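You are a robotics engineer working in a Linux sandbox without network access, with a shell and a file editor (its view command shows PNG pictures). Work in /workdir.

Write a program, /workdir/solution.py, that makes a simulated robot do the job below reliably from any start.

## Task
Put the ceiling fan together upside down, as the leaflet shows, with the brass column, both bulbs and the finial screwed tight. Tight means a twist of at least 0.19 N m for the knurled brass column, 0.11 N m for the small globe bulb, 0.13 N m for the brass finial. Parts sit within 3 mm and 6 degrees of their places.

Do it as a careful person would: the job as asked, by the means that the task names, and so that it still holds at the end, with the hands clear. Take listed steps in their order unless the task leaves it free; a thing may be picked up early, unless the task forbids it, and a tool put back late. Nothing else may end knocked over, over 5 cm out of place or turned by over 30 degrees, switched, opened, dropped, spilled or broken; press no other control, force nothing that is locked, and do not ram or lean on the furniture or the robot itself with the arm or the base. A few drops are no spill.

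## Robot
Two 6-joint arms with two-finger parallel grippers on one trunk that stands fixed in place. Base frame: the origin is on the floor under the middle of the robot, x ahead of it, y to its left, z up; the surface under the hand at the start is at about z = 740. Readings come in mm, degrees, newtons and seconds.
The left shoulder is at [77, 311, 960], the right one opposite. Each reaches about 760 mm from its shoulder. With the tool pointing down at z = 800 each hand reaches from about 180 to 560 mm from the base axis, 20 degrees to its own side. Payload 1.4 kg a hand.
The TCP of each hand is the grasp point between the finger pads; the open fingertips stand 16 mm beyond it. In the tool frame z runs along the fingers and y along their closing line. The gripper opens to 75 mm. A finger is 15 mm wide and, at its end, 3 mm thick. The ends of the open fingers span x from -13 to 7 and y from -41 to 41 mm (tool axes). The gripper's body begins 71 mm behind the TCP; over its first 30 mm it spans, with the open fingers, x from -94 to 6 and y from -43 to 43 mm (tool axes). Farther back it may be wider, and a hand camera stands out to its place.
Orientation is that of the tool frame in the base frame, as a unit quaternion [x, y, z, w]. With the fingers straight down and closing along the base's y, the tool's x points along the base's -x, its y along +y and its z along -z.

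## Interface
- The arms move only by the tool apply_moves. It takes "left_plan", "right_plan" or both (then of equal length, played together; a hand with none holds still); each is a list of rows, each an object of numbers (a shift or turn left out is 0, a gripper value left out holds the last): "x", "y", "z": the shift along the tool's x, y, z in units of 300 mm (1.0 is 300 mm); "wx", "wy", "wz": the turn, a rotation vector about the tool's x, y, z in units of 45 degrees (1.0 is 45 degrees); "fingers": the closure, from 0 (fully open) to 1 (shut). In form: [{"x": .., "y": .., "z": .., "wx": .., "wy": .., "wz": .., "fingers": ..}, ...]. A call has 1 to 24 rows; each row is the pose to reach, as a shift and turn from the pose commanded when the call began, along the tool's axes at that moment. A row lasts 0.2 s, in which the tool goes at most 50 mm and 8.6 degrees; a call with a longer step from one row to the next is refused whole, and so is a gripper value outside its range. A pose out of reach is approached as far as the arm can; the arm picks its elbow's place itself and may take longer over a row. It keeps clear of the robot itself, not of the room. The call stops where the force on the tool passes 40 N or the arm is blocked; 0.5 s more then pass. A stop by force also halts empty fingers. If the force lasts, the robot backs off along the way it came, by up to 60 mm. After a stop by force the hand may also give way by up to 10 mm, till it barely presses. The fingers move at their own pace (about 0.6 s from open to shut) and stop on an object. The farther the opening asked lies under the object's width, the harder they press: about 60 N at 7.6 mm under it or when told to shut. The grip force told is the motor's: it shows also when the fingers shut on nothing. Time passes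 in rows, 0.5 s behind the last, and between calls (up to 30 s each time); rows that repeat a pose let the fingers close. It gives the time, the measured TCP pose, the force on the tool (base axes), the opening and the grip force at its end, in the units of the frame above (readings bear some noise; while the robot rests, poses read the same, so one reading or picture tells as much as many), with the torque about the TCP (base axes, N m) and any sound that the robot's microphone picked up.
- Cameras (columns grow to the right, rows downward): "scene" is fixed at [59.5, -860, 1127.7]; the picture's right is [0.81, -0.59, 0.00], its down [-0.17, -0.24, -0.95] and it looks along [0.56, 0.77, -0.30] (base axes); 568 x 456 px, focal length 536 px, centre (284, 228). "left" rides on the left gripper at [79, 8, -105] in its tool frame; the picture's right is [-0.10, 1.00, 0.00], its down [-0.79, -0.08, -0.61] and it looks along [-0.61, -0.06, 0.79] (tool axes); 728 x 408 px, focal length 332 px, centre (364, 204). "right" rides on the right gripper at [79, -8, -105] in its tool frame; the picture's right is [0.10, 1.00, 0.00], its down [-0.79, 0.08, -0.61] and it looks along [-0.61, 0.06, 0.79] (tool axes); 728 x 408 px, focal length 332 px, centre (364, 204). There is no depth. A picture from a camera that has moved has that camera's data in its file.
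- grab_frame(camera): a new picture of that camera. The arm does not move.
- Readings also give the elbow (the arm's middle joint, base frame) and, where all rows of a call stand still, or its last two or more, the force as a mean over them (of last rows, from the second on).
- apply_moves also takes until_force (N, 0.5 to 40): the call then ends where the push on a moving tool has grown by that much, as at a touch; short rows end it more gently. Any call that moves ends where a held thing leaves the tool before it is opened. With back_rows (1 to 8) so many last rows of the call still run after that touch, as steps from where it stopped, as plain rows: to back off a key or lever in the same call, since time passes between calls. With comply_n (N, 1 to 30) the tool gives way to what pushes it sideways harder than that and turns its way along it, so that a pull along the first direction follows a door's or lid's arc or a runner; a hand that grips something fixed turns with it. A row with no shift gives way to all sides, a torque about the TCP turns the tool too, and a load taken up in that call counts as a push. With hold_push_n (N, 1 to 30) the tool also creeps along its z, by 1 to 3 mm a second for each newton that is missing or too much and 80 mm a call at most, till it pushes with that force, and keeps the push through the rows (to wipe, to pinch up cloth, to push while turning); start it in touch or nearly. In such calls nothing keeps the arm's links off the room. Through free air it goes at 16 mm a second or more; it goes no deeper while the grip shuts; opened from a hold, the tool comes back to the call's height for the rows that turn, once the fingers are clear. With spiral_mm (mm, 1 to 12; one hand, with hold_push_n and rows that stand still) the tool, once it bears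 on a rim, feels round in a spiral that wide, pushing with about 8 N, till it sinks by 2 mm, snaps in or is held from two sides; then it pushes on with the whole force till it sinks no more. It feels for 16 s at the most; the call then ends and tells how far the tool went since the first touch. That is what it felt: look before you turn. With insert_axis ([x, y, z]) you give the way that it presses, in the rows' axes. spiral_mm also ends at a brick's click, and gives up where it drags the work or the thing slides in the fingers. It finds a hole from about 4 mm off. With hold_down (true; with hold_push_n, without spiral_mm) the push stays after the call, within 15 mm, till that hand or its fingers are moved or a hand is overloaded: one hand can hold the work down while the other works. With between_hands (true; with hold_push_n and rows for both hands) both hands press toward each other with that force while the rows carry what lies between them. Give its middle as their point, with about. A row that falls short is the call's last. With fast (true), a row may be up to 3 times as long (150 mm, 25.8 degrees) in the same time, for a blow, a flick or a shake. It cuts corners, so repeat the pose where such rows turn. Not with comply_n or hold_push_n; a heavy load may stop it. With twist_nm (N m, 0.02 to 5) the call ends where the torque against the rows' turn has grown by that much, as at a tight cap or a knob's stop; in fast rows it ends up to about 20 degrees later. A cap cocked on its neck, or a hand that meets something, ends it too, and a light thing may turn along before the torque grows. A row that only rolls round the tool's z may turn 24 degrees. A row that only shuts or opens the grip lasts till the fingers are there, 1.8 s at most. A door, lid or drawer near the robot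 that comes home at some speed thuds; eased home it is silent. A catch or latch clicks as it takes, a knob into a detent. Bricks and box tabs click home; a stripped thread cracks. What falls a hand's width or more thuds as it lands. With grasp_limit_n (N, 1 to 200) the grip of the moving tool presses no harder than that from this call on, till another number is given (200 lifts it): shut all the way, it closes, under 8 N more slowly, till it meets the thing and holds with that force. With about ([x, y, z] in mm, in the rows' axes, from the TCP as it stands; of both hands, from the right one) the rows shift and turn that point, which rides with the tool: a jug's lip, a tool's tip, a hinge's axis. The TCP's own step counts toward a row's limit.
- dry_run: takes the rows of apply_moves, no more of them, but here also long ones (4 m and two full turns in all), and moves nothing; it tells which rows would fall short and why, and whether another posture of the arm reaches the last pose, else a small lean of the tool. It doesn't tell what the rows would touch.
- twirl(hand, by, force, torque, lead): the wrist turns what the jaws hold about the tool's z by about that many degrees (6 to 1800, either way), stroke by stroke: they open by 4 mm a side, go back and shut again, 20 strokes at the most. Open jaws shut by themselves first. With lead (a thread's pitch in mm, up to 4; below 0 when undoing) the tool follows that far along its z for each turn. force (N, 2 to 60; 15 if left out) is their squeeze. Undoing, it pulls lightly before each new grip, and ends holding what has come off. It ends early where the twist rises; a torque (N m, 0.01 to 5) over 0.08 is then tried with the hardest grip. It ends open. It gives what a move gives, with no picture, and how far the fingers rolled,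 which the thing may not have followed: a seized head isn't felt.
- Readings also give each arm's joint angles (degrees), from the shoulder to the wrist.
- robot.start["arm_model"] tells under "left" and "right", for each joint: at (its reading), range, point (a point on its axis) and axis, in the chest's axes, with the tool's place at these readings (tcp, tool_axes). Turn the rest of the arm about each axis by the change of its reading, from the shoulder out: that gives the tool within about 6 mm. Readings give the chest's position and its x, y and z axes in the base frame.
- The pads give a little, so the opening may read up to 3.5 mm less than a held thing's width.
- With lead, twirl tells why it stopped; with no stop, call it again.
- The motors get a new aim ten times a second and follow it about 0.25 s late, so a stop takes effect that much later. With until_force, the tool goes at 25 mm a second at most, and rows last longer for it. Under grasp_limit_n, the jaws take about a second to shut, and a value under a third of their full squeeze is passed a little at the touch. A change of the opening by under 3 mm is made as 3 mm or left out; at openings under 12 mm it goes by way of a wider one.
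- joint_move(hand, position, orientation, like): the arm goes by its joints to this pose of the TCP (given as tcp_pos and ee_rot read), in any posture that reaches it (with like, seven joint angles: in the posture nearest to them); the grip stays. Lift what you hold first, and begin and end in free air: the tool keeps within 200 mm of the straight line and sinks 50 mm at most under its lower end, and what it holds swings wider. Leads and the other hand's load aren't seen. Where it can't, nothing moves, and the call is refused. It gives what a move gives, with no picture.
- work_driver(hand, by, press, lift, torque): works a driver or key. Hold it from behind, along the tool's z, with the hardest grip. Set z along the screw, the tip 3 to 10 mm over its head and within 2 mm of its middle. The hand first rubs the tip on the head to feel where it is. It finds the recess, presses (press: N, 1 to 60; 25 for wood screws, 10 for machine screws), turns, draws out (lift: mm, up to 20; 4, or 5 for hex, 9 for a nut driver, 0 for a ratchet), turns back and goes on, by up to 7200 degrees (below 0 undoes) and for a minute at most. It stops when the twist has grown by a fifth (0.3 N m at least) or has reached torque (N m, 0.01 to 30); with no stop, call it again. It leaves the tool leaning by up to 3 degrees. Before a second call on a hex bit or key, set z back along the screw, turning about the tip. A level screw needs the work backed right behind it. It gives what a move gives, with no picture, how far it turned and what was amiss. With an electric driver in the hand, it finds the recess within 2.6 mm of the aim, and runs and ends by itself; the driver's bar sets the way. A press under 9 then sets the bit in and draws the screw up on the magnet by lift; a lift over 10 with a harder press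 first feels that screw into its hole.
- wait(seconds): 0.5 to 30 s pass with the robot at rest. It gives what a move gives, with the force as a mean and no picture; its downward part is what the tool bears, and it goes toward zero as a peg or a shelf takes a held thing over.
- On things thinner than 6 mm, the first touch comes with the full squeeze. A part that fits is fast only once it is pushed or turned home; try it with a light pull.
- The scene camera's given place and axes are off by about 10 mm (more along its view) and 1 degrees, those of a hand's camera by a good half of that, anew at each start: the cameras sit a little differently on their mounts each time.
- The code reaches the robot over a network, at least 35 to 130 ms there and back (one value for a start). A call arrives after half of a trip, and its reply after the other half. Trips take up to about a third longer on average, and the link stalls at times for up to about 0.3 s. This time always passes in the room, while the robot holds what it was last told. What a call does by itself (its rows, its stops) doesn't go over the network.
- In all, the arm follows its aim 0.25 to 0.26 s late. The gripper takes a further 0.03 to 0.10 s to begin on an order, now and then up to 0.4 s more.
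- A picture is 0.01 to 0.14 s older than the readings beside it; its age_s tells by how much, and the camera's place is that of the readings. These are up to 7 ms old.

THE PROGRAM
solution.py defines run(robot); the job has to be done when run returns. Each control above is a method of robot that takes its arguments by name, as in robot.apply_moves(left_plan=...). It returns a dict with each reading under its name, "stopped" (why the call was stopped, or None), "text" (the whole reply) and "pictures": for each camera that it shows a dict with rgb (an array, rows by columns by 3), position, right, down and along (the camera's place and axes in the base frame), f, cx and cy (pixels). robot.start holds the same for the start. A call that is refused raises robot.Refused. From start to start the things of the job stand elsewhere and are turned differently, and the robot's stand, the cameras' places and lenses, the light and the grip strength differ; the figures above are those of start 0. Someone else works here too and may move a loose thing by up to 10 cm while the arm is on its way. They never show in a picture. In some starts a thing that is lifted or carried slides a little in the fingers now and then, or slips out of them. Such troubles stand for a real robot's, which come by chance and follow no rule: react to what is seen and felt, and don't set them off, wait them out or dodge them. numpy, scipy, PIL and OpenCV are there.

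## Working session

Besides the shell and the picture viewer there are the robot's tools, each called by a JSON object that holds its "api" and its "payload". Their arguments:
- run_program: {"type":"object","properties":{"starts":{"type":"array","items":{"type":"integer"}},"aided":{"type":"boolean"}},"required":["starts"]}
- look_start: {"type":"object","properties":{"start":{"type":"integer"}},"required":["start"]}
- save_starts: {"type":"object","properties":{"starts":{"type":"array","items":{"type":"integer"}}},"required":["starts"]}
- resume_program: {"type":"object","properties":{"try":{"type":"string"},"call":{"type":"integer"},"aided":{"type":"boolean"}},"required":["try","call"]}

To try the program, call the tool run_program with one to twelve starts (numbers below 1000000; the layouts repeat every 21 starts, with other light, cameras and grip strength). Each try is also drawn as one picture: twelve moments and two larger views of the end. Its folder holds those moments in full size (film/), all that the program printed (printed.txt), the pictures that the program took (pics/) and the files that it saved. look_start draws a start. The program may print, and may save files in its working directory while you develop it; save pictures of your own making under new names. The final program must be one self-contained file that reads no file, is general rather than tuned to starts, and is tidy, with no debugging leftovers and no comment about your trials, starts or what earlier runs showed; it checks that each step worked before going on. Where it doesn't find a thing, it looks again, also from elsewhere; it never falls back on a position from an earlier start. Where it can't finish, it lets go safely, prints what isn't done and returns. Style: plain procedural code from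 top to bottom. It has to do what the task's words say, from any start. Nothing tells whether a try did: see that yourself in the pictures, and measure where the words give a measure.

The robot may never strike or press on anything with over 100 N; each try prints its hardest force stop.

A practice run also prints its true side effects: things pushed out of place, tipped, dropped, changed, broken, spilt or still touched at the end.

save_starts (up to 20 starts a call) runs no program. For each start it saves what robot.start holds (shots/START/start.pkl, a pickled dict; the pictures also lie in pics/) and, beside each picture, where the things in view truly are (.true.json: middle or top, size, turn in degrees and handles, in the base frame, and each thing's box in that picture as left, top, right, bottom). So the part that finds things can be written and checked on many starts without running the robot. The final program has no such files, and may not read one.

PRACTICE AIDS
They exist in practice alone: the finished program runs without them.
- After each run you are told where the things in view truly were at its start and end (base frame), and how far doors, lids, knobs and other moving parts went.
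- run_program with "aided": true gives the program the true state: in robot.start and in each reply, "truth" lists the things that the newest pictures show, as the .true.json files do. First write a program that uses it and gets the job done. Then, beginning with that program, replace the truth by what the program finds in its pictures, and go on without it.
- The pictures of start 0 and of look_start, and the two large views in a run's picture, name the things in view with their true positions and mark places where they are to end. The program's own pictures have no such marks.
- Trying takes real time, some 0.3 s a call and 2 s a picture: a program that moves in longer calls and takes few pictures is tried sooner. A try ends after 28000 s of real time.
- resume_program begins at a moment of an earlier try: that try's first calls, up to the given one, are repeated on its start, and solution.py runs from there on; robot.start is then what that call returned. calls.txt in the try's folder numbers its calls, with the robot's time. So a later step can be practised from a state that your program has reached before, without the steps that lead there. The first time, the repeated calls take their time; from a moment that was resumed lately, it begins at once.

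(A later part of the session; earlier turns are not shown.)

{"api": "run_program", "payload": {"starts": [86,87,91,92,95,99,100,102,103,119,115,109], "aided": true}}

```text
start 86: the program ran to its end; ended at 1763 s after 998 calls; force stops 0; side effects: none; picture: runs/019_start86/film.png
truly, at the start (base frame, mm): ceiling fan motor middle [565.0, -50.0, 835.0], turned -90.0 degrees; fan paddle middle [507.0, 400.0, 764.0], turned 0.0 degrees; fan paddle middle [507.0, 275.0, 764.0], turned 0.0 degrees; fan paddle middle [507.0, -375.0, 764.0], turned 0.0 degrees; fan paddle middle [506.0, -500.0, 764.0], turned 0.0 degrees; hub cover middle [565.0, 135.0, 766.0], turned -90.0 degrees; lamp pan middle [743.0, 397.0, 762.0], turned 91.0 degrees; amber lamp shade middle [779.0, -489.0, 801.0], turned -101.0 degrees; thick black washer middle [345.0, -117.0, 753.0], turned -82.0 degrees; knurled brass column middle [395.0, -5.0, 799.0], turned -90.0 degrees; small globe bulb middle [481.0, -172.0, 761.0], turned 9.0 degrees; small globe bulb middle [729.0, -37.0, 761.0], turned 50.0 degrees; brass finial middle [539.0, -167.0, 761.0], turned 86.0 degrees; tan felt board middle [585.0, -50.0, 756.0], turned -90.0 degrees
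truly, at the end (base frame, mm): ceiling fan motor middle [490.0, 10.0, 835.0], turned -5.0 degrees; fan paddle middle [358.0, -103.0, 828.0], turned -140.0 degrees; fan paddle middle [377.0, 142.0, 828.0], turned 130.0 degrees; fan paddle middle [622.0, 123.0, 828.0], turned 40.0 degrees; fan paddle middle [603.0, -122.0, 828.0], turned -50.0 degrees; hub cover middle [490.0, 10.0, 867.0], turned -80.0 degrees; lamp pan middle [490.0, 10.0, 897.0], turned 84.0 degrees; amber lamp shade middle [491.0, 10.0, 939.0], turned -41.0 degrees; thick black washer middle [490.0, 10.0, 995.0], turned -140.0 degrees; brass finial middle [490.0, 10.0, 1014.0], turned -153.0 degrees
The column is tight, at about 0.35 N m.
Trying again at 1087 s, as the right arm was stopped: it fell short of its aim.
Trying again at 1089 s, as the right arm was stopped: it fell short of its aim.
The bulb 1 is tight, at about 0.43 N m.
The bulb 2 is tight, at about 0.48 N m.
The finial is tight, at about 0.23 N m.

start 87: the program ran to its end; ended at 1618 s after 885 calls; force stops 0; side effects: none; picture: runs/019_start87/film.png
truly, at the start (base frame, mm): ceiling fan motor middle [543.0, -52.0, 835.0], turned 18.0 degrees; fan paddle middle [504.0, 405.0, 764.0], turned 1.0 degrees; fan paddle middle [506.0, 280.0, 764.0], turned 1.0 degrees; fan paddle middle [516.0, -370.0, 764.0], turned 1.0 degrees; fan paddle middle [518.0, -495.0, 764.0], turned 1.0 degrees; hub cover middle [566.0, 141.0, 766.0], turned -89.0 degrees; lamp pan middle [738.0, 348.0, 762.0], turned -89.0 degrees; amber lamp shade middle [750.0, -432.0, 801.0], turned -89.0 degrees; thick black washer middle [361.0, -54.0, 753.0], turned -76.0 degrees; knurled brass column middle [398.0, -2.0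, 799.0], turned -89.0 degrees; small globe bulb middle [434.0, -298.0, 761.0], turned -174.0 degrees; small globe bulb middle [642.0, -210.0, 761.0], turned 103.0 degrees; brass finial middle [521.0, -272.0, 761.0], turned -167.0 degrees; tan felt board middle [589.0, -44.0, 756.0], turned -89.0 degrees
truly, at the end (base frame, mm): ceiling fan motor middle [484.0, -6.0, 835.0], turned -175.0 degrees; fan paddle middle [373.0, -139.0, 828.0], turned -130.0 degrees; fan paddle middle [351.0, 106.0, 828.0], turned 140.0 degrees; fan paddle middle [595.0, 128.0, 828.0], turned 50.0 degrees; fan paddle middle [618.0, -117.0, 828.0], turned -40.0 degrees; hub cover middle [484.0, -6.0, 867.0], turned 27.0 degrees; lamp pan middle [485.0, -6.0, 897.0], turned -86.0 degrees; amber lamp shade middle [485.0, -5.0, 939.0], turned -33.0 degrees; thick black washer middle [484.0, -6.0, 995.0], turned -83.0 degrees; brass finial middle [484.0, -6.0, 1014.0], turned 161.0 degrees
Trying again at 334 s, as the cover is not where it was.
The column is tight, at about 0.33 N m.
The bulb 1 is tight, at about 0.44 N m.
The bulb 2 is tight, at about 0.51 N m.
The finial is tight, at about 0.28 N m.

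start 91: the program ran to its end; ended at 1603 s after 896 calls; force stops 0; side effects: none; picture: runs/019_start91/film.png
truly, at the start (base frame, mm): ceiling fan motor middle [565.0, -50.0, 835.0], turned -90.0 degrees; fan paddle middle [507.0, 400.0, 764.0], turned 0.0 degrees; fan paddle middle [507.0, 275.0, 764.0], turned 0.0 degrees; fan paddle middle [507.0, -375.0, 764.0], turned 0.0 degrees; fan paddle middle [507.0, -500.0, 764.0], turned 0.0 degrees; hub cover middle [565.0, 135.0, 766.0], turned -90.0 degrees; lamp pan middle [740.0, 340.0, 762.0], turned -90.0 degrees; amber lamp shade middle [740.0, -440.0, 801.0], turned -90.0 degrees; thick black washer middle [347.0, 53.0, 753.0], turned -104.0 degrees; knurled brass column middle [395.0, -5.0, 799.0], turned -90.0 degrees; small globe bulb middle [449.0, -233.0, 761.0], turned -77.0 degrees; small globe bulb middle [668.0, -270.0, 761.0], turned 34.0 degrees; brass finial middle [493.0, -292.0, 761.0], turned -126.0 degrees; tan felt board middle [585.0, -50.0, 756.0], turned -90.0 degrees
truly, at the end (base frame, mm): ceiling fan motor middle [479.0, -2.0, 835.0], turned 6.0 degrees; fan paddle middle [370.0, -138.0, 828.0], turned -129.0 degrees; fan paddle middle [343.0, 106.0, 828.0], turned 141.0 degrees; fan paddle middle [587.0, 133.0, 828.0], turned 51.0 degrees; fan paddle middle [615.0, -111.0, 828.0], turned -39.0 degrees; hub cover middle [479.0, -3.0, 867.0], turned -39.0 degrees; lamp pan middle [479.0, -2.0, 897.0], turned -85.0 degrees; amber lamp shade middle [479.0, -2.0, 939.0], turned -31.0 degrees; thick black washer middle [479.0, -3.0, 995.0], turned -90.0 degrees; brass finial middle [479.0, -2.0, 1014.0], turned -59.0 degrees
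The column is tight, at about 0.34 N m.
The bulb 1 is tight, at about 0.40 N m.
The bulb 2 is tight, at about 0.52 N m.
The finial is tight, at about 0.25 N m.

start 92: the program ran to its end; ended at 1816 s after 1065 calls; force stops 0; side effects: none; picture: runs/019_start92/film.png
truly, at the start (base frame, mm): ceiling fan motor middle [519.0, -14.0, 835.0], turned -88.0 degrees; fan paddle middle [447.0, 434.0, 764.0], turned 2.0 degrees; fan paddle middle [451.0, 309.0, 764.0], turned 2.0 degrees; fan paddle middle [470.0, -341.0, 764.0], turned 2.0 degrees; fan paddle middle [474.0, -466.0, 764.0], turned 2.0 degrees; hub cover middle [513.0, 170.0, 766.0], turned -88.0 degrees; lamp pan middle [682.0, 381.0, 762.0], turned -88.0 degrees; amber lamp shade middle [706.0, -399.0, 801.0], turned -88.0 degrees; thick black washer middle [359.0, 109.0, 753.0], turned -144.0 degrees; knurled brass column middle [348.0, 25.0, 799.0], turned -88.0 degrees; small globe bulb middle [482.0, -225.0, 761.0], turned 151.0 degrees; small globe bulb middle [658.0, -145.0, 761.0], turned -77.0 degrees; brass finial middle [428.0, -136.0, 761.0], turned 66.0 degrees; tan felt board middle [539.0, -14.0, 756.0], turned -88.0 degrees
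truly, at the end (base frame, mm): ceiling fan motor middle [488.0, -3.0, 835.0], turned 5.0 degrees; fan paddle middle [377.0, -136.0, 828.0], turned -130.0 degrees; fan paddle middle [355.0, 108.0, 828.0], turned 140.0 degrees; fan paddle middle [600.0, 130.0, 828.0], turned 50.0 degrees; fan paddle middle [621.0, -114.0, 828.0], turned -40.0 degrees; hub cover middle [488.0, -3.0, 867.0], turned -116.0 degrees; lamp pan middle [488.0, -3.0, 897.0], turned -86.0 degrees; amber lamp shade middle [488.0, -2.0, 939.0], turned -33.0 degrees; thick black washer middle [488.0, -3.0, 995.0], turned 154.0 degrees; brass finial middle [488.0, -3.0, 1014.0], turned -155.0 degrees
Trying again at 532 s, as the fingers did not get the paddle 4.
Trying again at 674 s, as the left arm was stopped: it fell short of its aim.
Trying again at 689 s, as something lies where the paddle 4 was to go.
The column is tight, at about 0.34 N m.
The bulb 1 is tight, at about 0.41 N m.
The bulb 2 is tight, at about 0.44 N m.
The finial is tight, at about 0.29 N m.

start 95: the program ran to its end; ended at 1632 s after 936 calls; force stops 0; side effects: none; picture: runs/019_start95/film.png
truly, at the start (base frame, mm): ceiling fan motor middle [565.0, -50.0, 835.0], turned -90.0 degrees; fan paddle middle [507.0, 400.0, 764.0], turned 0.0 degrees; fan paddle middle [507.0, 275.0, 764.0], turned 0.0 degrees; fan paddle middle [507.0, -375.0, 764.0], turned 0.0 degrees; fan paddle middle [506.0, -500.0, 764.0], turned 0.0 degrees; hub cover middle [565.0, 135.0, 766.0], turned -90.0 degrees; lamp pan middle [740.0, 340.0, 762.0], turned -90.0 degrees; amber lamp shade middle [754.0, -450.0, 801.0], turned -17.0 degrees; thick black washer middle [439.0, -60.0, 753.0], turned -167.0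 degrees; knurled brass column middle [395.0, -5.0, 799.0], turned -90.0 degrees; small globe bulb middle [452.0, -252.0, 761.0], turned -147.0 degrees; small globe bulb middle [633.0, -182.0, 761.0], turned 8.0 degrees; brass finial middle [355.0, -246.0, 761.0], turned -134.0 degrees; tan felt board middle [585.0, -50.0, 756.0], turned -90.0 degrees
truly, at the end (base frame, mm): ceiling fan motor middle [482.0, 1.0, 835.0], turned 7.0 degrees; fan paddle middle [376.0, -137.0, 828.0], turned -128.0 degrees; fan paddle middle [345.0, 106.0, 828.0], turned 142.0 degrees; fan paddle middle [588.0, 138.0, 828.0], turned 52.0 degrees; fan paddle middle [620.0, -105.0, 828.0], turned -38.0 degrees; hub cover middle [483.0, 1.0, 867.0], turned -62.0 degrees; lamp pan middle [483.0, 0.0, 897.0], turned -83.0 degrees; amber lamp shade middle [482.0, 0.0, 939.0], turned 32.0 degrees; thick black washer middle [482.0, 0.0, 995.0], turned -135.0 degrees; brass finial middle [482.0, 1.0, 1014.0], turned -150.0 degrees
The column is tight, at about 0.31 N m.
The bulb 1 is tight, at about 0.36 N m.
The bulb 2 is tight, at about 0.51 N m.
Trying again at 1318 s, as the washer lies otherwise than it seemed.
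The finial is tight, at about 0.28 N m.

start 99: the program ran to its end; ended at 1398 s after 767 calls; force stops 0; side effects: none; picture: runs/019_start99/film.png
truly, at the start (base frame, mm): ceiling fan motor middle [515.0, 0.0, 835.0], turned -90.0 degrees; fan paddle middle [457.0, 450.0, 764.0], turned 0.0 degrees; fan paddle middle [457.0, 325.0, 764.0], turned 0.0 degrees; fan paddle middle [457.0, -325.0, 764.0], turned 0.0 degrees; fan paddle middle [457.0, -450.0, 764.0], turned 0.0 degrees; hub cover middle [515.0, 185.0, 766.0], turned -90.0 degrees; lamp pan middle [690.0, 390.0, 762.0], turned -90.0 degrees; amber lamp shade middle [714.0, -389.0, 801.0], turned 148.0 degrees; thick black washer middle [360.0, -54.0, 753.0], turned -143.0 degrees; knurled brass column middle [345.0, 45.0, 799.0], turned -90.0 degrees; small globe bulb middle [503.0, -250.0, 761.0], turned -54.0 degrees; small globe bulb middle [677.0, -194.0, 761.0], turned 22.0 degrees; brass finial middle [341.0, -135.0, 761.0], turned -150.0 degrees; tan felt board middle [535.0, 0.0, 756.0], turned -90.0 degrees
truly, at the end (base frame, mm): ceiling fan motor middle [479.0, 3.0, 835.0], turned 6.0 degrees; fan paddle middle [370.0, -133.0, 828.0], turned -129.0 degrees; fan paddle middle [343.0, 111.0, 828.0], turned 141.0 degrees; fan paddle middle [587.0, 138.0, 828.0], turned 51.0 degrees; fan paddle middle [615.0, -106.0, 828.0], turned -39.0 degrees; hub cover middle [479.0, 3.0, 867.0], turned -110.0 degrees; lamp pan middle [479.0, 3.0, 897.0], turned -85.0 degrees; amber lamp shade middle [479.0, 3.0, 939.0], turned -176.0 degrees; thick black washer middle [479.0, 3.0, 995.0], turned -147.0 degrees; brass finial middle [341.0, -134.0, 761.0], turned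 -150.0 degrees
The column is tight, at about 0.36 N m.
The bulb 1 is tight, at about 0.38 N m.
The bulb 2 is tight, at about 0.48 N m.
Trying again at 1384 s, as the finial is out of reach.
Trying again at 1393 s, as the finial is out of reach.
Trying again at 1393 s, as the finial is out of reach.
Trying again at 1393 s, as the finial is out of reach.
Stopped, as the finial is out of reach. Not done: finial.

start 100: the program ran to its end; ended at 1861 s after 998 calls; force stops 0; side effects: none; picture: runs/019_start100/film.png
truly, at the start (base frame, mm): ceiling fan motor middle [555.0, -70.0, 835.0], turned 177.0 degrees; fan paddle middle [507.0, 400.0, 764.0], turned 0.0 degrees; fan paddle middle [507.0, 275.0, 764.0], turned 0.0 degrees; fan paddle middle [507.0, -375.0, 764.0], turned 0.0 degrees; fan paddle middle [506.0, -500.0, 764.0], turned 0.0 degrees; hub cover middle [565.0, 135.0, 766.0], turned -90.0 degrees; lamp pan middle [740.0, 340.0, 762.0], turned -90.0 degrees; amber lamp shade middle [768.0, -329.0, 801.0], turned 12.0 degrees; thick black washer middle [404.0, 156.0, 753.0], turned 163.0 degrees; knurled brass column middle [395.0, -5.0, 799.0], turned -90.0 degrees; small globe bulb middle [517.0, -246.0, 761.0], turned 141.0 degrees; small globe bulb middle [668.0, -212.0, 761.0], turned -68.0 degrees; brass finial middle [408.0, -229.0, 761.0], turned 139.0 degrees; tan felt board middle [585.0, -50.0, 756.0], turned -90.0 degrees
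truly, at the end (base frame, mm): ceiling fan motor middle [477.0, -4.0, 835.0], turned -84.0 degrees; fan paddle middle [369.0, -140.0, 828.0], turned -129.0 degrees; fan paddle middle [341.0, 104.0, 828.0], turned 141.0 degrees; fan paddle middle [585.0, 132.0, 828.0], turned 51.0 degrees; fan paddle middle [613.0, -112.0, 828.0], turned -39.0 degrees; hub cover middle [477.0, -4.0, 867.0], turned -72.0 degrees; lamp pan middle [477.0, -4.0, 897.0], turned -85.0 degrees; amber lamp shade middle [477.0, -4.0, 939.0], turned 50.0 degrees; thick black washer middle [477.0, -5.0, 995.0], turned -131.0 degrees; brass finial middle [477.0, -4.0, 1014.0], turned -124.0 degrees
Trying again at 96 s, as the bulb 1 is not where it was.
Trying again at 116 s, as the bulb 1 is not where it was.
Trying again at 131 s, as the bulb 1 is not where it was.
The column is tight, at about 0.30 N m.
The bulb 1 is tight, at about 0.50 N m.
The bulb 2 is tight, at about 0.56 N m.
The finial is tight, at about 0.26 N m.

start 102: the program ran to its end; ended at 1807 s after 1030 calls; force stops 0; side effects: none; picture: runs/019_start102/film.png
truly, at the start (base frame, mm): ceiling fan motor middle [565.0, -50.0, 835.0], turned -90.0 degrees; fan paddle middle [507.0, 400.0, 764.0], turned 0.0 degrees; fan paddle middle [507.0, 275.0, 764.0], turned 0.0 degrees; fan paddle middle [507.0, -375.0, 764.0], turned 0.0 degrees; fan paddle middle [506.0, -500.0, 764.0], turned 0.0 degrees; hub cover middle [565.0, 135.0, 766.0], turned -90.0 degrees; lamp pan middle [740.0, 340.0, 762.0], turned -90.0 degrees; amber lamp shade middle [776.0, -456.0, 801.0], turned -150.0 degrees; thick black washer middle [338.0, 86.0, 753.0], turned 172.0 degrees; knurled brass column middle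 [395.0, -5.0, 799.0], turned -90.0 degrees; small globe bulb middle [447.0, -288.0, 761.0], turned -48.0 degrees; small globe bulb middle [684.0, -196.0, 761.0], turned 42.0 degrees; brass finial middle [502.0, -237.0, 761.0], turned -136.0 degrees
truly, at the end (base frame, mm): ceiling fan motor middle [480.0, 10.0, 835.0], turned 6.0 degrees; fan paddle middle [371.0, -125.0, 828.0], turned -129.0 degrees; fan paddle middle [345.0, 119.0, 828.0], turned 141.0 degrees; fan paddle middle [589.0, 145.0, 828.0], turned 51.0 degrees; fan paddle middle [615.0, -99.0, 828.0], turned -39.0 degrees; hub cover middle [481.0, 10.0, 867.0], turned -10.0 degrees; lamp pan middle [480.0, 10.0, 897.0], turned -85.0 degrees; amber lamp shade middle [481.0, 10.0, 939.0], turned -121.0 degrees; thick black washer middle [480.0, 10.0, 995.0], turned 91.0 degrees; brass finial middle [480.0, 10.0, 1014.0], turned 174.0 degrees
Trying again at 428 s, as the bulb 1 is not where it was.
The column is tight, at about 0.40 N m.
Trying again at 1075 s, as the bulb 1 lies otherwise than it seemed.
The bulb 1 is tight, at about 0.51 N m.
The bulb 2 is tight, at about 0.53 N m.
Trying again at 1367 s, as the shade lies otherwise than it seemed.
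Trying again at 1423 s, as the shade won't go down.
The finial is tight, at about 0.22 N m.

start 103: the program ran to its end; ended at 1831 s after 1037 calls; force stops 0; side effects: none; picture: runs/019_start103/film.png
truly, at the start (base frame, mm): ceiling fan motor middle [565.0, -50.0, 835.0], turned -90.0 degrees; fan paddle middle [507.0, 400.0, 764.0], turned 0.0 degrees; fan paddle middle [507.0, 275.0, 764.0], turned 0.0 degrees; fan paddle middle [507.0, -375.0, 764.0], turned 0.0 degrees; fan paddle middle [506.0, -500.0, 764.0], turned 0.0 degrees; hub cover middle [565.0, 135.0, 766.0], turned -90.0 degrees; lamp pan middle [740.0, 340.0, 762.0], turned -90.0 degrees; amber lamp shade middle [776.0, -477.0, 801.0], turned -63.0 degrees; thick black washer middle [391.0, 160.0, 753.0], turned 64.0 degrees; knurled brass column middle [395.0, -5.0, 799.0], turned -90.0 degrees; small globe bulb middle [426.0, -204.0, 761.0], turned 170.0 degrees; small globe bulb middle [564.0, -180.0, 761.0], turned -37.0 degrees; brass finial middle [427.0, -273.0, 761.0], turned -155.0 degrees; tan felt board middle [585.0, -50.0, 756.0], turned -90.0 degrees
truly, at the end (base frame, mm): ceiling fan motor middle [480.0, 0.0, 835.0], turned 6.0 degrees; fan paddle middle [370.0, -134.0, 828.0], turned -129.0 degrees; fan paddle middle [345.0, 110.0, 828.0], turned 141.0 degrees; fan paddle middle [589.0, 136.0, 828.0], turned 51.0 degrees; fan paddle middle [615.0, -109.0, 828.0], turned -39.0 degrees; hub cover middle [479.0, 0.0, 867.0], turned -71.0 degrees; lamp pan middle [480.0, 0.0, 897.0], turned -85.0 degrees; amber lamp shade middle [480.0, 1.0, 939.0], turned -24.0 degrees; thick black washer middle [480.0, 1.0, 995.0], turned 138.0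 degrees; brass finial middle [480.0, 0.0, 1014.0], turned 151.0 degrees
The column is tight, at about 0.32 N m.
The bulb 1 is tight, at about 0.40 N m.
The bulb 2 is tight, at about 0.49 N m.
Trying again at 1346 s, as the shade won't go down.
Trying again at 1450 s, as the shade won't go down.
The finial is tight, at about 0.24 N m.

start 119: the program ran to its end; ended at 1633 s after 939 calls; force stops 0; side effects: none; picture: runs/019_start119/film.png
truly, at the start (base frame, mm): ceiling fan motor middle [565.0, -50.0, 835.0], turned -90.0 degrees; fan paddle middle [507.0, 400.0, 764.0], turned 0.0 degrees; fan paddle middle [507.0, 275.0, 764.0], turned 0.0 degrees; fan paddle middle [507.0, -375.0, 764.0], turned 0.0 degrees; fan paddle middle [506.0, -500.0, 764.0], turned 0.0 degrees; hub cover middle [565.0, 135.0, 766.0], turned -90.0 degrees; lamp pan middle [740.0, 340.0, 762.0], turned -90.0 degrees; amber lamp shade middle [740.0, -440.0, 801.0], turned -90.0 degrees; thick black washer middle [377.0, 119.0, 753.0], turned -105.0 degrees; knurled brass column middle [395.0, -5.0, 799.0], turned -90.0 degrees; small globe bulb middle [468.0, -226.0, 761.0], turned 35.0 degrees; small globe bulb middle [723.0, -42.0, 761.0], turned -19.0 degrees; brass finial middle [469.0, -291.0, 761.0], turned -137.0 degrees; tan felt board middle [585.0, -50.0, 756.0], turned -90.0 degrees
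truly, at the end (base frame, mm): ceiling fan motor middle [487.0, 12.0, 835.0], turned 11.0 degrees; fan paddle middle [390.0, -132.0, 828.0], turned -124.0 degrees; fan paddle middle [342.0, 109.0, 828.0], turned 146.0 degrees; fan paddle middle [584.0, 156.0, 828.0], turned 56.0 degrees; fan paddle middle [631.0, -85.0, 828.0], turned -34.0 degrees; hub cover middle [487.0, 12.0, 867.0], turned -13.0 degrees; lamp pan middle [487.0, 12.0, 897.0], turned -80.0 degrees; amber lamp shade middle [487.0, 12.0, 939.0], turned -36.0 degrees; thick black washer middle [486.0, 12.0, 995.0], turned -119.0 degrees; brass finial middle [487.0, 12.0, 1014.0], turned -147.0 degrees
Trying again at 240 s, as the bulb 1 lies otherwise than it seemed.
The column is tight, at about 0.33 N m.
The bulb 1 is tight, at about 0.25 N m.
The bulb 2 is tight, at about 0.42 N m.
The finial is tight, at about 0.24 N m.

start 115: the program ran to its end; ended at 1845 s after 1061 calls; force stops 0; side effects: none; picture: runs/019_start115/film.png
truly, at the start (base frame, mm): ceiling fan motor middle [565.0, -37.0, 835.0], turned -89.0 degrees; fan paddle middle [500.0, 413.0, 764.0], turned 1.0 degrees; fan paddle middle [502.0, 288.0, 764.0], turned 1.0 degrees; fan paddle middle [511.0, -362.0, 764.0], turned 1.0 degrees; fan paddle middle [512.0, -487.0, 764.0], turned 1.0 degrees; hub cover middle [491.0, 136.0, 766.0], turned 7.0 degrees; lamp pan middle [735.0, 355.0, 762.0], turned -89.0 degrees; amber lamp shade middle [751.0, -378.0, 801.0], turned 4.0 degrees; thick black washer middle [357.0, 146.0, 753.0], turned 57.0 degrees; knurled brass column middle [394.0, 6.0, 799.0], turned -89.0 degrees; small globe bulb middle [461.0, -210.0, 761.0], turned -51.0 degrees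; small globe bulb middle [663.0, -262.0, 761.0], turned -116.0 degrees; brass finial middle [380.0, -137.0, 761.0], turned -98.0 degrees
truly, at the end (base frame, mm): ceiling fan motor middle [476.0, -10.0, 835.0], turned 6.0 degrees; fan paddle middle [366.0, -145.0, 828.0], turned -129.0 degrees; fan paddle middle [342.0, 100.0, 828.0], turned 141.0 degrees; fan paddle middle [586.0, 124.0, 828.0], turned 51.0 degrees; fan paddle middle [610.0, -121.0, 828.0], turned -39.0 degrees; hub cover middle [476.0, -10.0, 867.0], turned 4.0 degrees; lamp pan middle [477.0, -11.0, 897.0], turned -85.0 degrees; amber lamp shade middle [477.0, -10.0, 939.0], turned 36.0 degrees; thick black washer middle [477.0, -10.0, 995.0], turned 61.0 degrees; brass finial middle [476.0, -10.0, 1014.0], turned -128.0 degrees
Trying again at 412 s, as the bulb 2 lies otherwise than it seemed.
The column is tight, at about 0.38 N m.
The bulb 1 is tight, at about 0.34 N m.
The bulb 2 is tight, at about 0.41 N m.
The finial is tight, at about 0.21 N m.

start 109: the program ran to its end; ended at 1488 s after 878 calls; force stops 0; side effects: none; picture: runs/019_start109/film.png
truly, at the start (base frame, mm): ceiling fan motor middle [565.0, -50.0, 835.0], turned -90.0 degrees; fan paddle middle [533.0, 498.0, 753.0], turned -7.0 degrees; fan paddle middle [507.0, 275.0, 764.0], turned 0.0 degrees; fan paddle middle [507.0, -375.0, 764.0], turned 0.0 degrees; fan paddle middle [506.0, -500.0, 764.0], turned 0.0 degrees; hub cover middle [565.0, 135.0, 766.0], turned -90.0 degrees; lamp pan middle [740.0, 340.0, 762.0], turned -90.0 degrees; amber lamp shade middle [743.0, -467.0, 801.0], turned -99.0 degrees; thick black washer middle [429.0, 64.0, 753.0], turned -18.0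 degrees; knurled brass column middle [395.0, -5.0, 799.0], turned -90.0 degrees; small globe bulb middle [440.0, -208.0, 761.0], turned 126.0 degrees; small globe bulb middle [786.0, -272.0, 761.0], turned 21.0 degrees; brass finial middle [358.0, -269.0, 761.0], turned -129.0 degrees; tan felt board middle [585.0, -50.0, 756.0], turned -90.0 degrees
truly, at the end (base frame, mm): ceiling fan motor middle [480.0, -10.0, 835.0], turned 9.0 degrees; fan paddle middle [379.0, -152.0, 828.0], turned -126.0 degrees; fan paddle middle [339.0, 91.0, 828.0], turned 144.0 degrees; fan paddle middle [581.0, 131.0, 828.0], turned 54.0 degrees; fan paddle middle [621.0, -112.0, 828.0], turned -36.0 degrees; hub cover middle [480.0, -11.0, 867.0], turned 7.0 degrees; lamp pan middle [480.0, -11.0, 897.0], turned -82.0 degrees; amber lamp shade middle [481.0, -10.0, 939.0], turned -72.0 degrees; thick black washer middle [481.0, -11.0, 995.0], turned -60.0 degrees; brass finial middle [358.0, -269.0, 761.0], turned -129.0 degrees
The column is tight, at about 0.31 N m.
The bulb 1 is tight, at about 0.38 N m.
The bulb 2 is tight, at about 0.52 N m.
Trying again at 1339 s, as the shade won't go down.
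Trying again at 1473 s, as the finial lies otherwise than it seemed.
Trying again at 1479 s, as the finial is out of reach.
Trying again at 1484 s, as the finial is out of reach.
Trying again at 1484 s, as the finial is out of reach.
Trying again at 1484 s, as the finial is out of reach.
Stopped, as the finial is out of reach. Not done: finial.
```

```bash
cd /workdir; ls; ls runs | tail -15
```

```text
dev
old
pics
runs
shots
solution.py
src
start0
v
018_start96
018_start97
018_start98
019_start100
019_start102
019_start103
019_start109
019_start115
019_start119
019_start86
019_start87
019_start91
019_start92
019_start95
019_start99
```

```bash
cd /workdir; wc -l src/*; cat runs/019_start99/printed.txt | tail -20; echo; cat runs/019_start109/printed.txt | tail -20; grep -n -i finial runs/019_start99/trace.txt | cut -c1-260 | head -40
```

```text
    93 src/a_geom.py
   158 src/b_shapes.py
   125 src/c_parts.py
   154 src/d_edges.py
    45 src/e_kin.py
   225 src/f_track.py
   151 src/g_room.py
   138 src/h_move.py
   118 src/i_find.py
   287 src/j_plan.py
   142 src/k_look.py
   291 src/l_hand.py
   102 src/m_screw.py
   167 src/z_run.py
  2196 total
The column is tight, at about 0.36 N m.
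The bulb 1 is tight, at about 0.38 N m.
The bulb 2 is tight, at about 0.48 N m.
Trying again at 1384 s, as the finial is out of reach.
Trying again at 1393 s, as the finial is out of reach.
Trying again at 1393 s, as the finial is out of reach.
Trying again at 1393 s, as the finial is out of reach.
Stopped, as the finial is out of reach. Not done: finial.

The column is tight, at about 0.31 N m.
The bulb 1 is tight, at about 0.38 N m.
The bulb 2 is tight, at about 0.52 N m.
Trying again at 1339 s, as the shade won't go down.
Trying again at 1473 s, as the finial lies otherwise than it seemed.
Trying again at 1479 s, as the finial is out of reach.
Trying again at 1484 s, as the finial is out of reach.
Trying again at 1484 s, as the finial is out of reach.
Trying again at 1484 s, as the finial is out of reach.
Stopped, as the finial is out of reach. Not done: finial.
2:   4.7  #1 L motor 335/0.47[0 2.6 -16.9]; board 218/0.62[-6.2 -22.5 -17.5]; pan 243/0.60[-0.1 -1.1 -3]; cover 133/0.65[1.9 0.9 0.7]; column 77/0.54[0 -0.6 -0.8]; P1 127/0.66[0.4 1.5 0.6]; P2 168/0.47[1.5 0 -8.8]; P3 182/0.73[1.4 0.3 2.3]; P4 74/0.80[0.2 0.9 
6:  28.6  #5 R motor 368/0.49[1.2 2.7 6.7]; board 224/0.57; shade 104/0.74[-0.4 2.2 -3.6]; cover 50/0.76[-0.2 -0.5 1.1]; column 71/0.77[1.2 0.6 -1]; P1 56/0.72; P2 140/0.65[7.5 5.3 -0.7]; P3 196/0.50[0.2 0.5 -1.9]; P4 174/0.56; washer 47/0.73; finial 17/0.39; 
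9:  40.6 #8 R motor 373/0.53[0.9 0 -0.8]; board 218/0.50; shade 77/0.72; pan 41/0.75; cover 38/0.60; P1 197/0.62; P2 196/0.58; washer 49/0.80; finial 38/0.42; finial 38/0.42; B1 30/0.45; B2 10/0.38
12:  49.4  #9 L motor 258/0.56[1 0.8 0.5]; board 191/0.53; shade 43/0.63[-0.8 -0.7 -0.1]; cover 57/0.69[0 0.2 -1.1]; column 114/0.67[-0.5 1.3 -2.1]; P1 97/0.43; P2 134/0.48[0.2 -1 0.8]; washer 55/0.83; finial 20/0.61; B2 9/0.47
32: 120.3 #23 R motor 173/0.50[-0.9 1.1 -0.1]; board 205/0.51; shade 33/0.72; P1 187/0.64[0.4 1.2 0.6]; P2 260/0.55; P3 9/0.47; washer 10/0.25; finial 30/0.46; B1 36/0.62
53: 164.1   #30 R motor 35/0.69[0.2 -1.4 0.2]; board 157/0.63; P1 206/0.55[0 -0.9 -0.3]; P2 114/0.73; finial 64/0.61; B1 51/0.67[0.7 2.1 1.5]
520:1130.7   #240 R board 124/0.65[0.9 -0.2 0.1]; shade 21/0.79; P4 34/0.86; washer 37/0.73; finial 58/0.58; B2 51/0.67
633:1343.5   #291 L motor 166/0.53[0.5 -0.5 -0.4]; board 289/0.45; pan 26/0.70; cover 21/0.52; P1 24/0.54; P2 43/0.52; P3 65/0.49; P4 161/0.70; washer 71/0.85; finial 28/0.67
663:1384.0 CHECKPOINT fit_finial call 755 cpu 180 real 7510
664:1384.0 > put_in finial
666:1384.0  = plan_move finial None -> 
667:1384.0  FAILED in put_in : the finial is out of reach
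671:1393.3 > put_in finial
673:1393.3  = plan_move finial None -> 
674:1393.3  FAILED in put_in : the finial is out of reach
678:1393.3 > put_in finial
680:1393.3  = plan_move finial None -> 
681:1393.3  FAILED in put_in : the finial is out of reach
685:1393.3 > put_in finial
687:1393.3  = plan_move finial None -> 
688:1393.3  FAILED in put_in : the finial is out of reach
692:1393.3 > put_in finial
694:1393.3  = plan_move finial None -> 
695:1393.3  FAILED in put_in : the finial is out of reach
```

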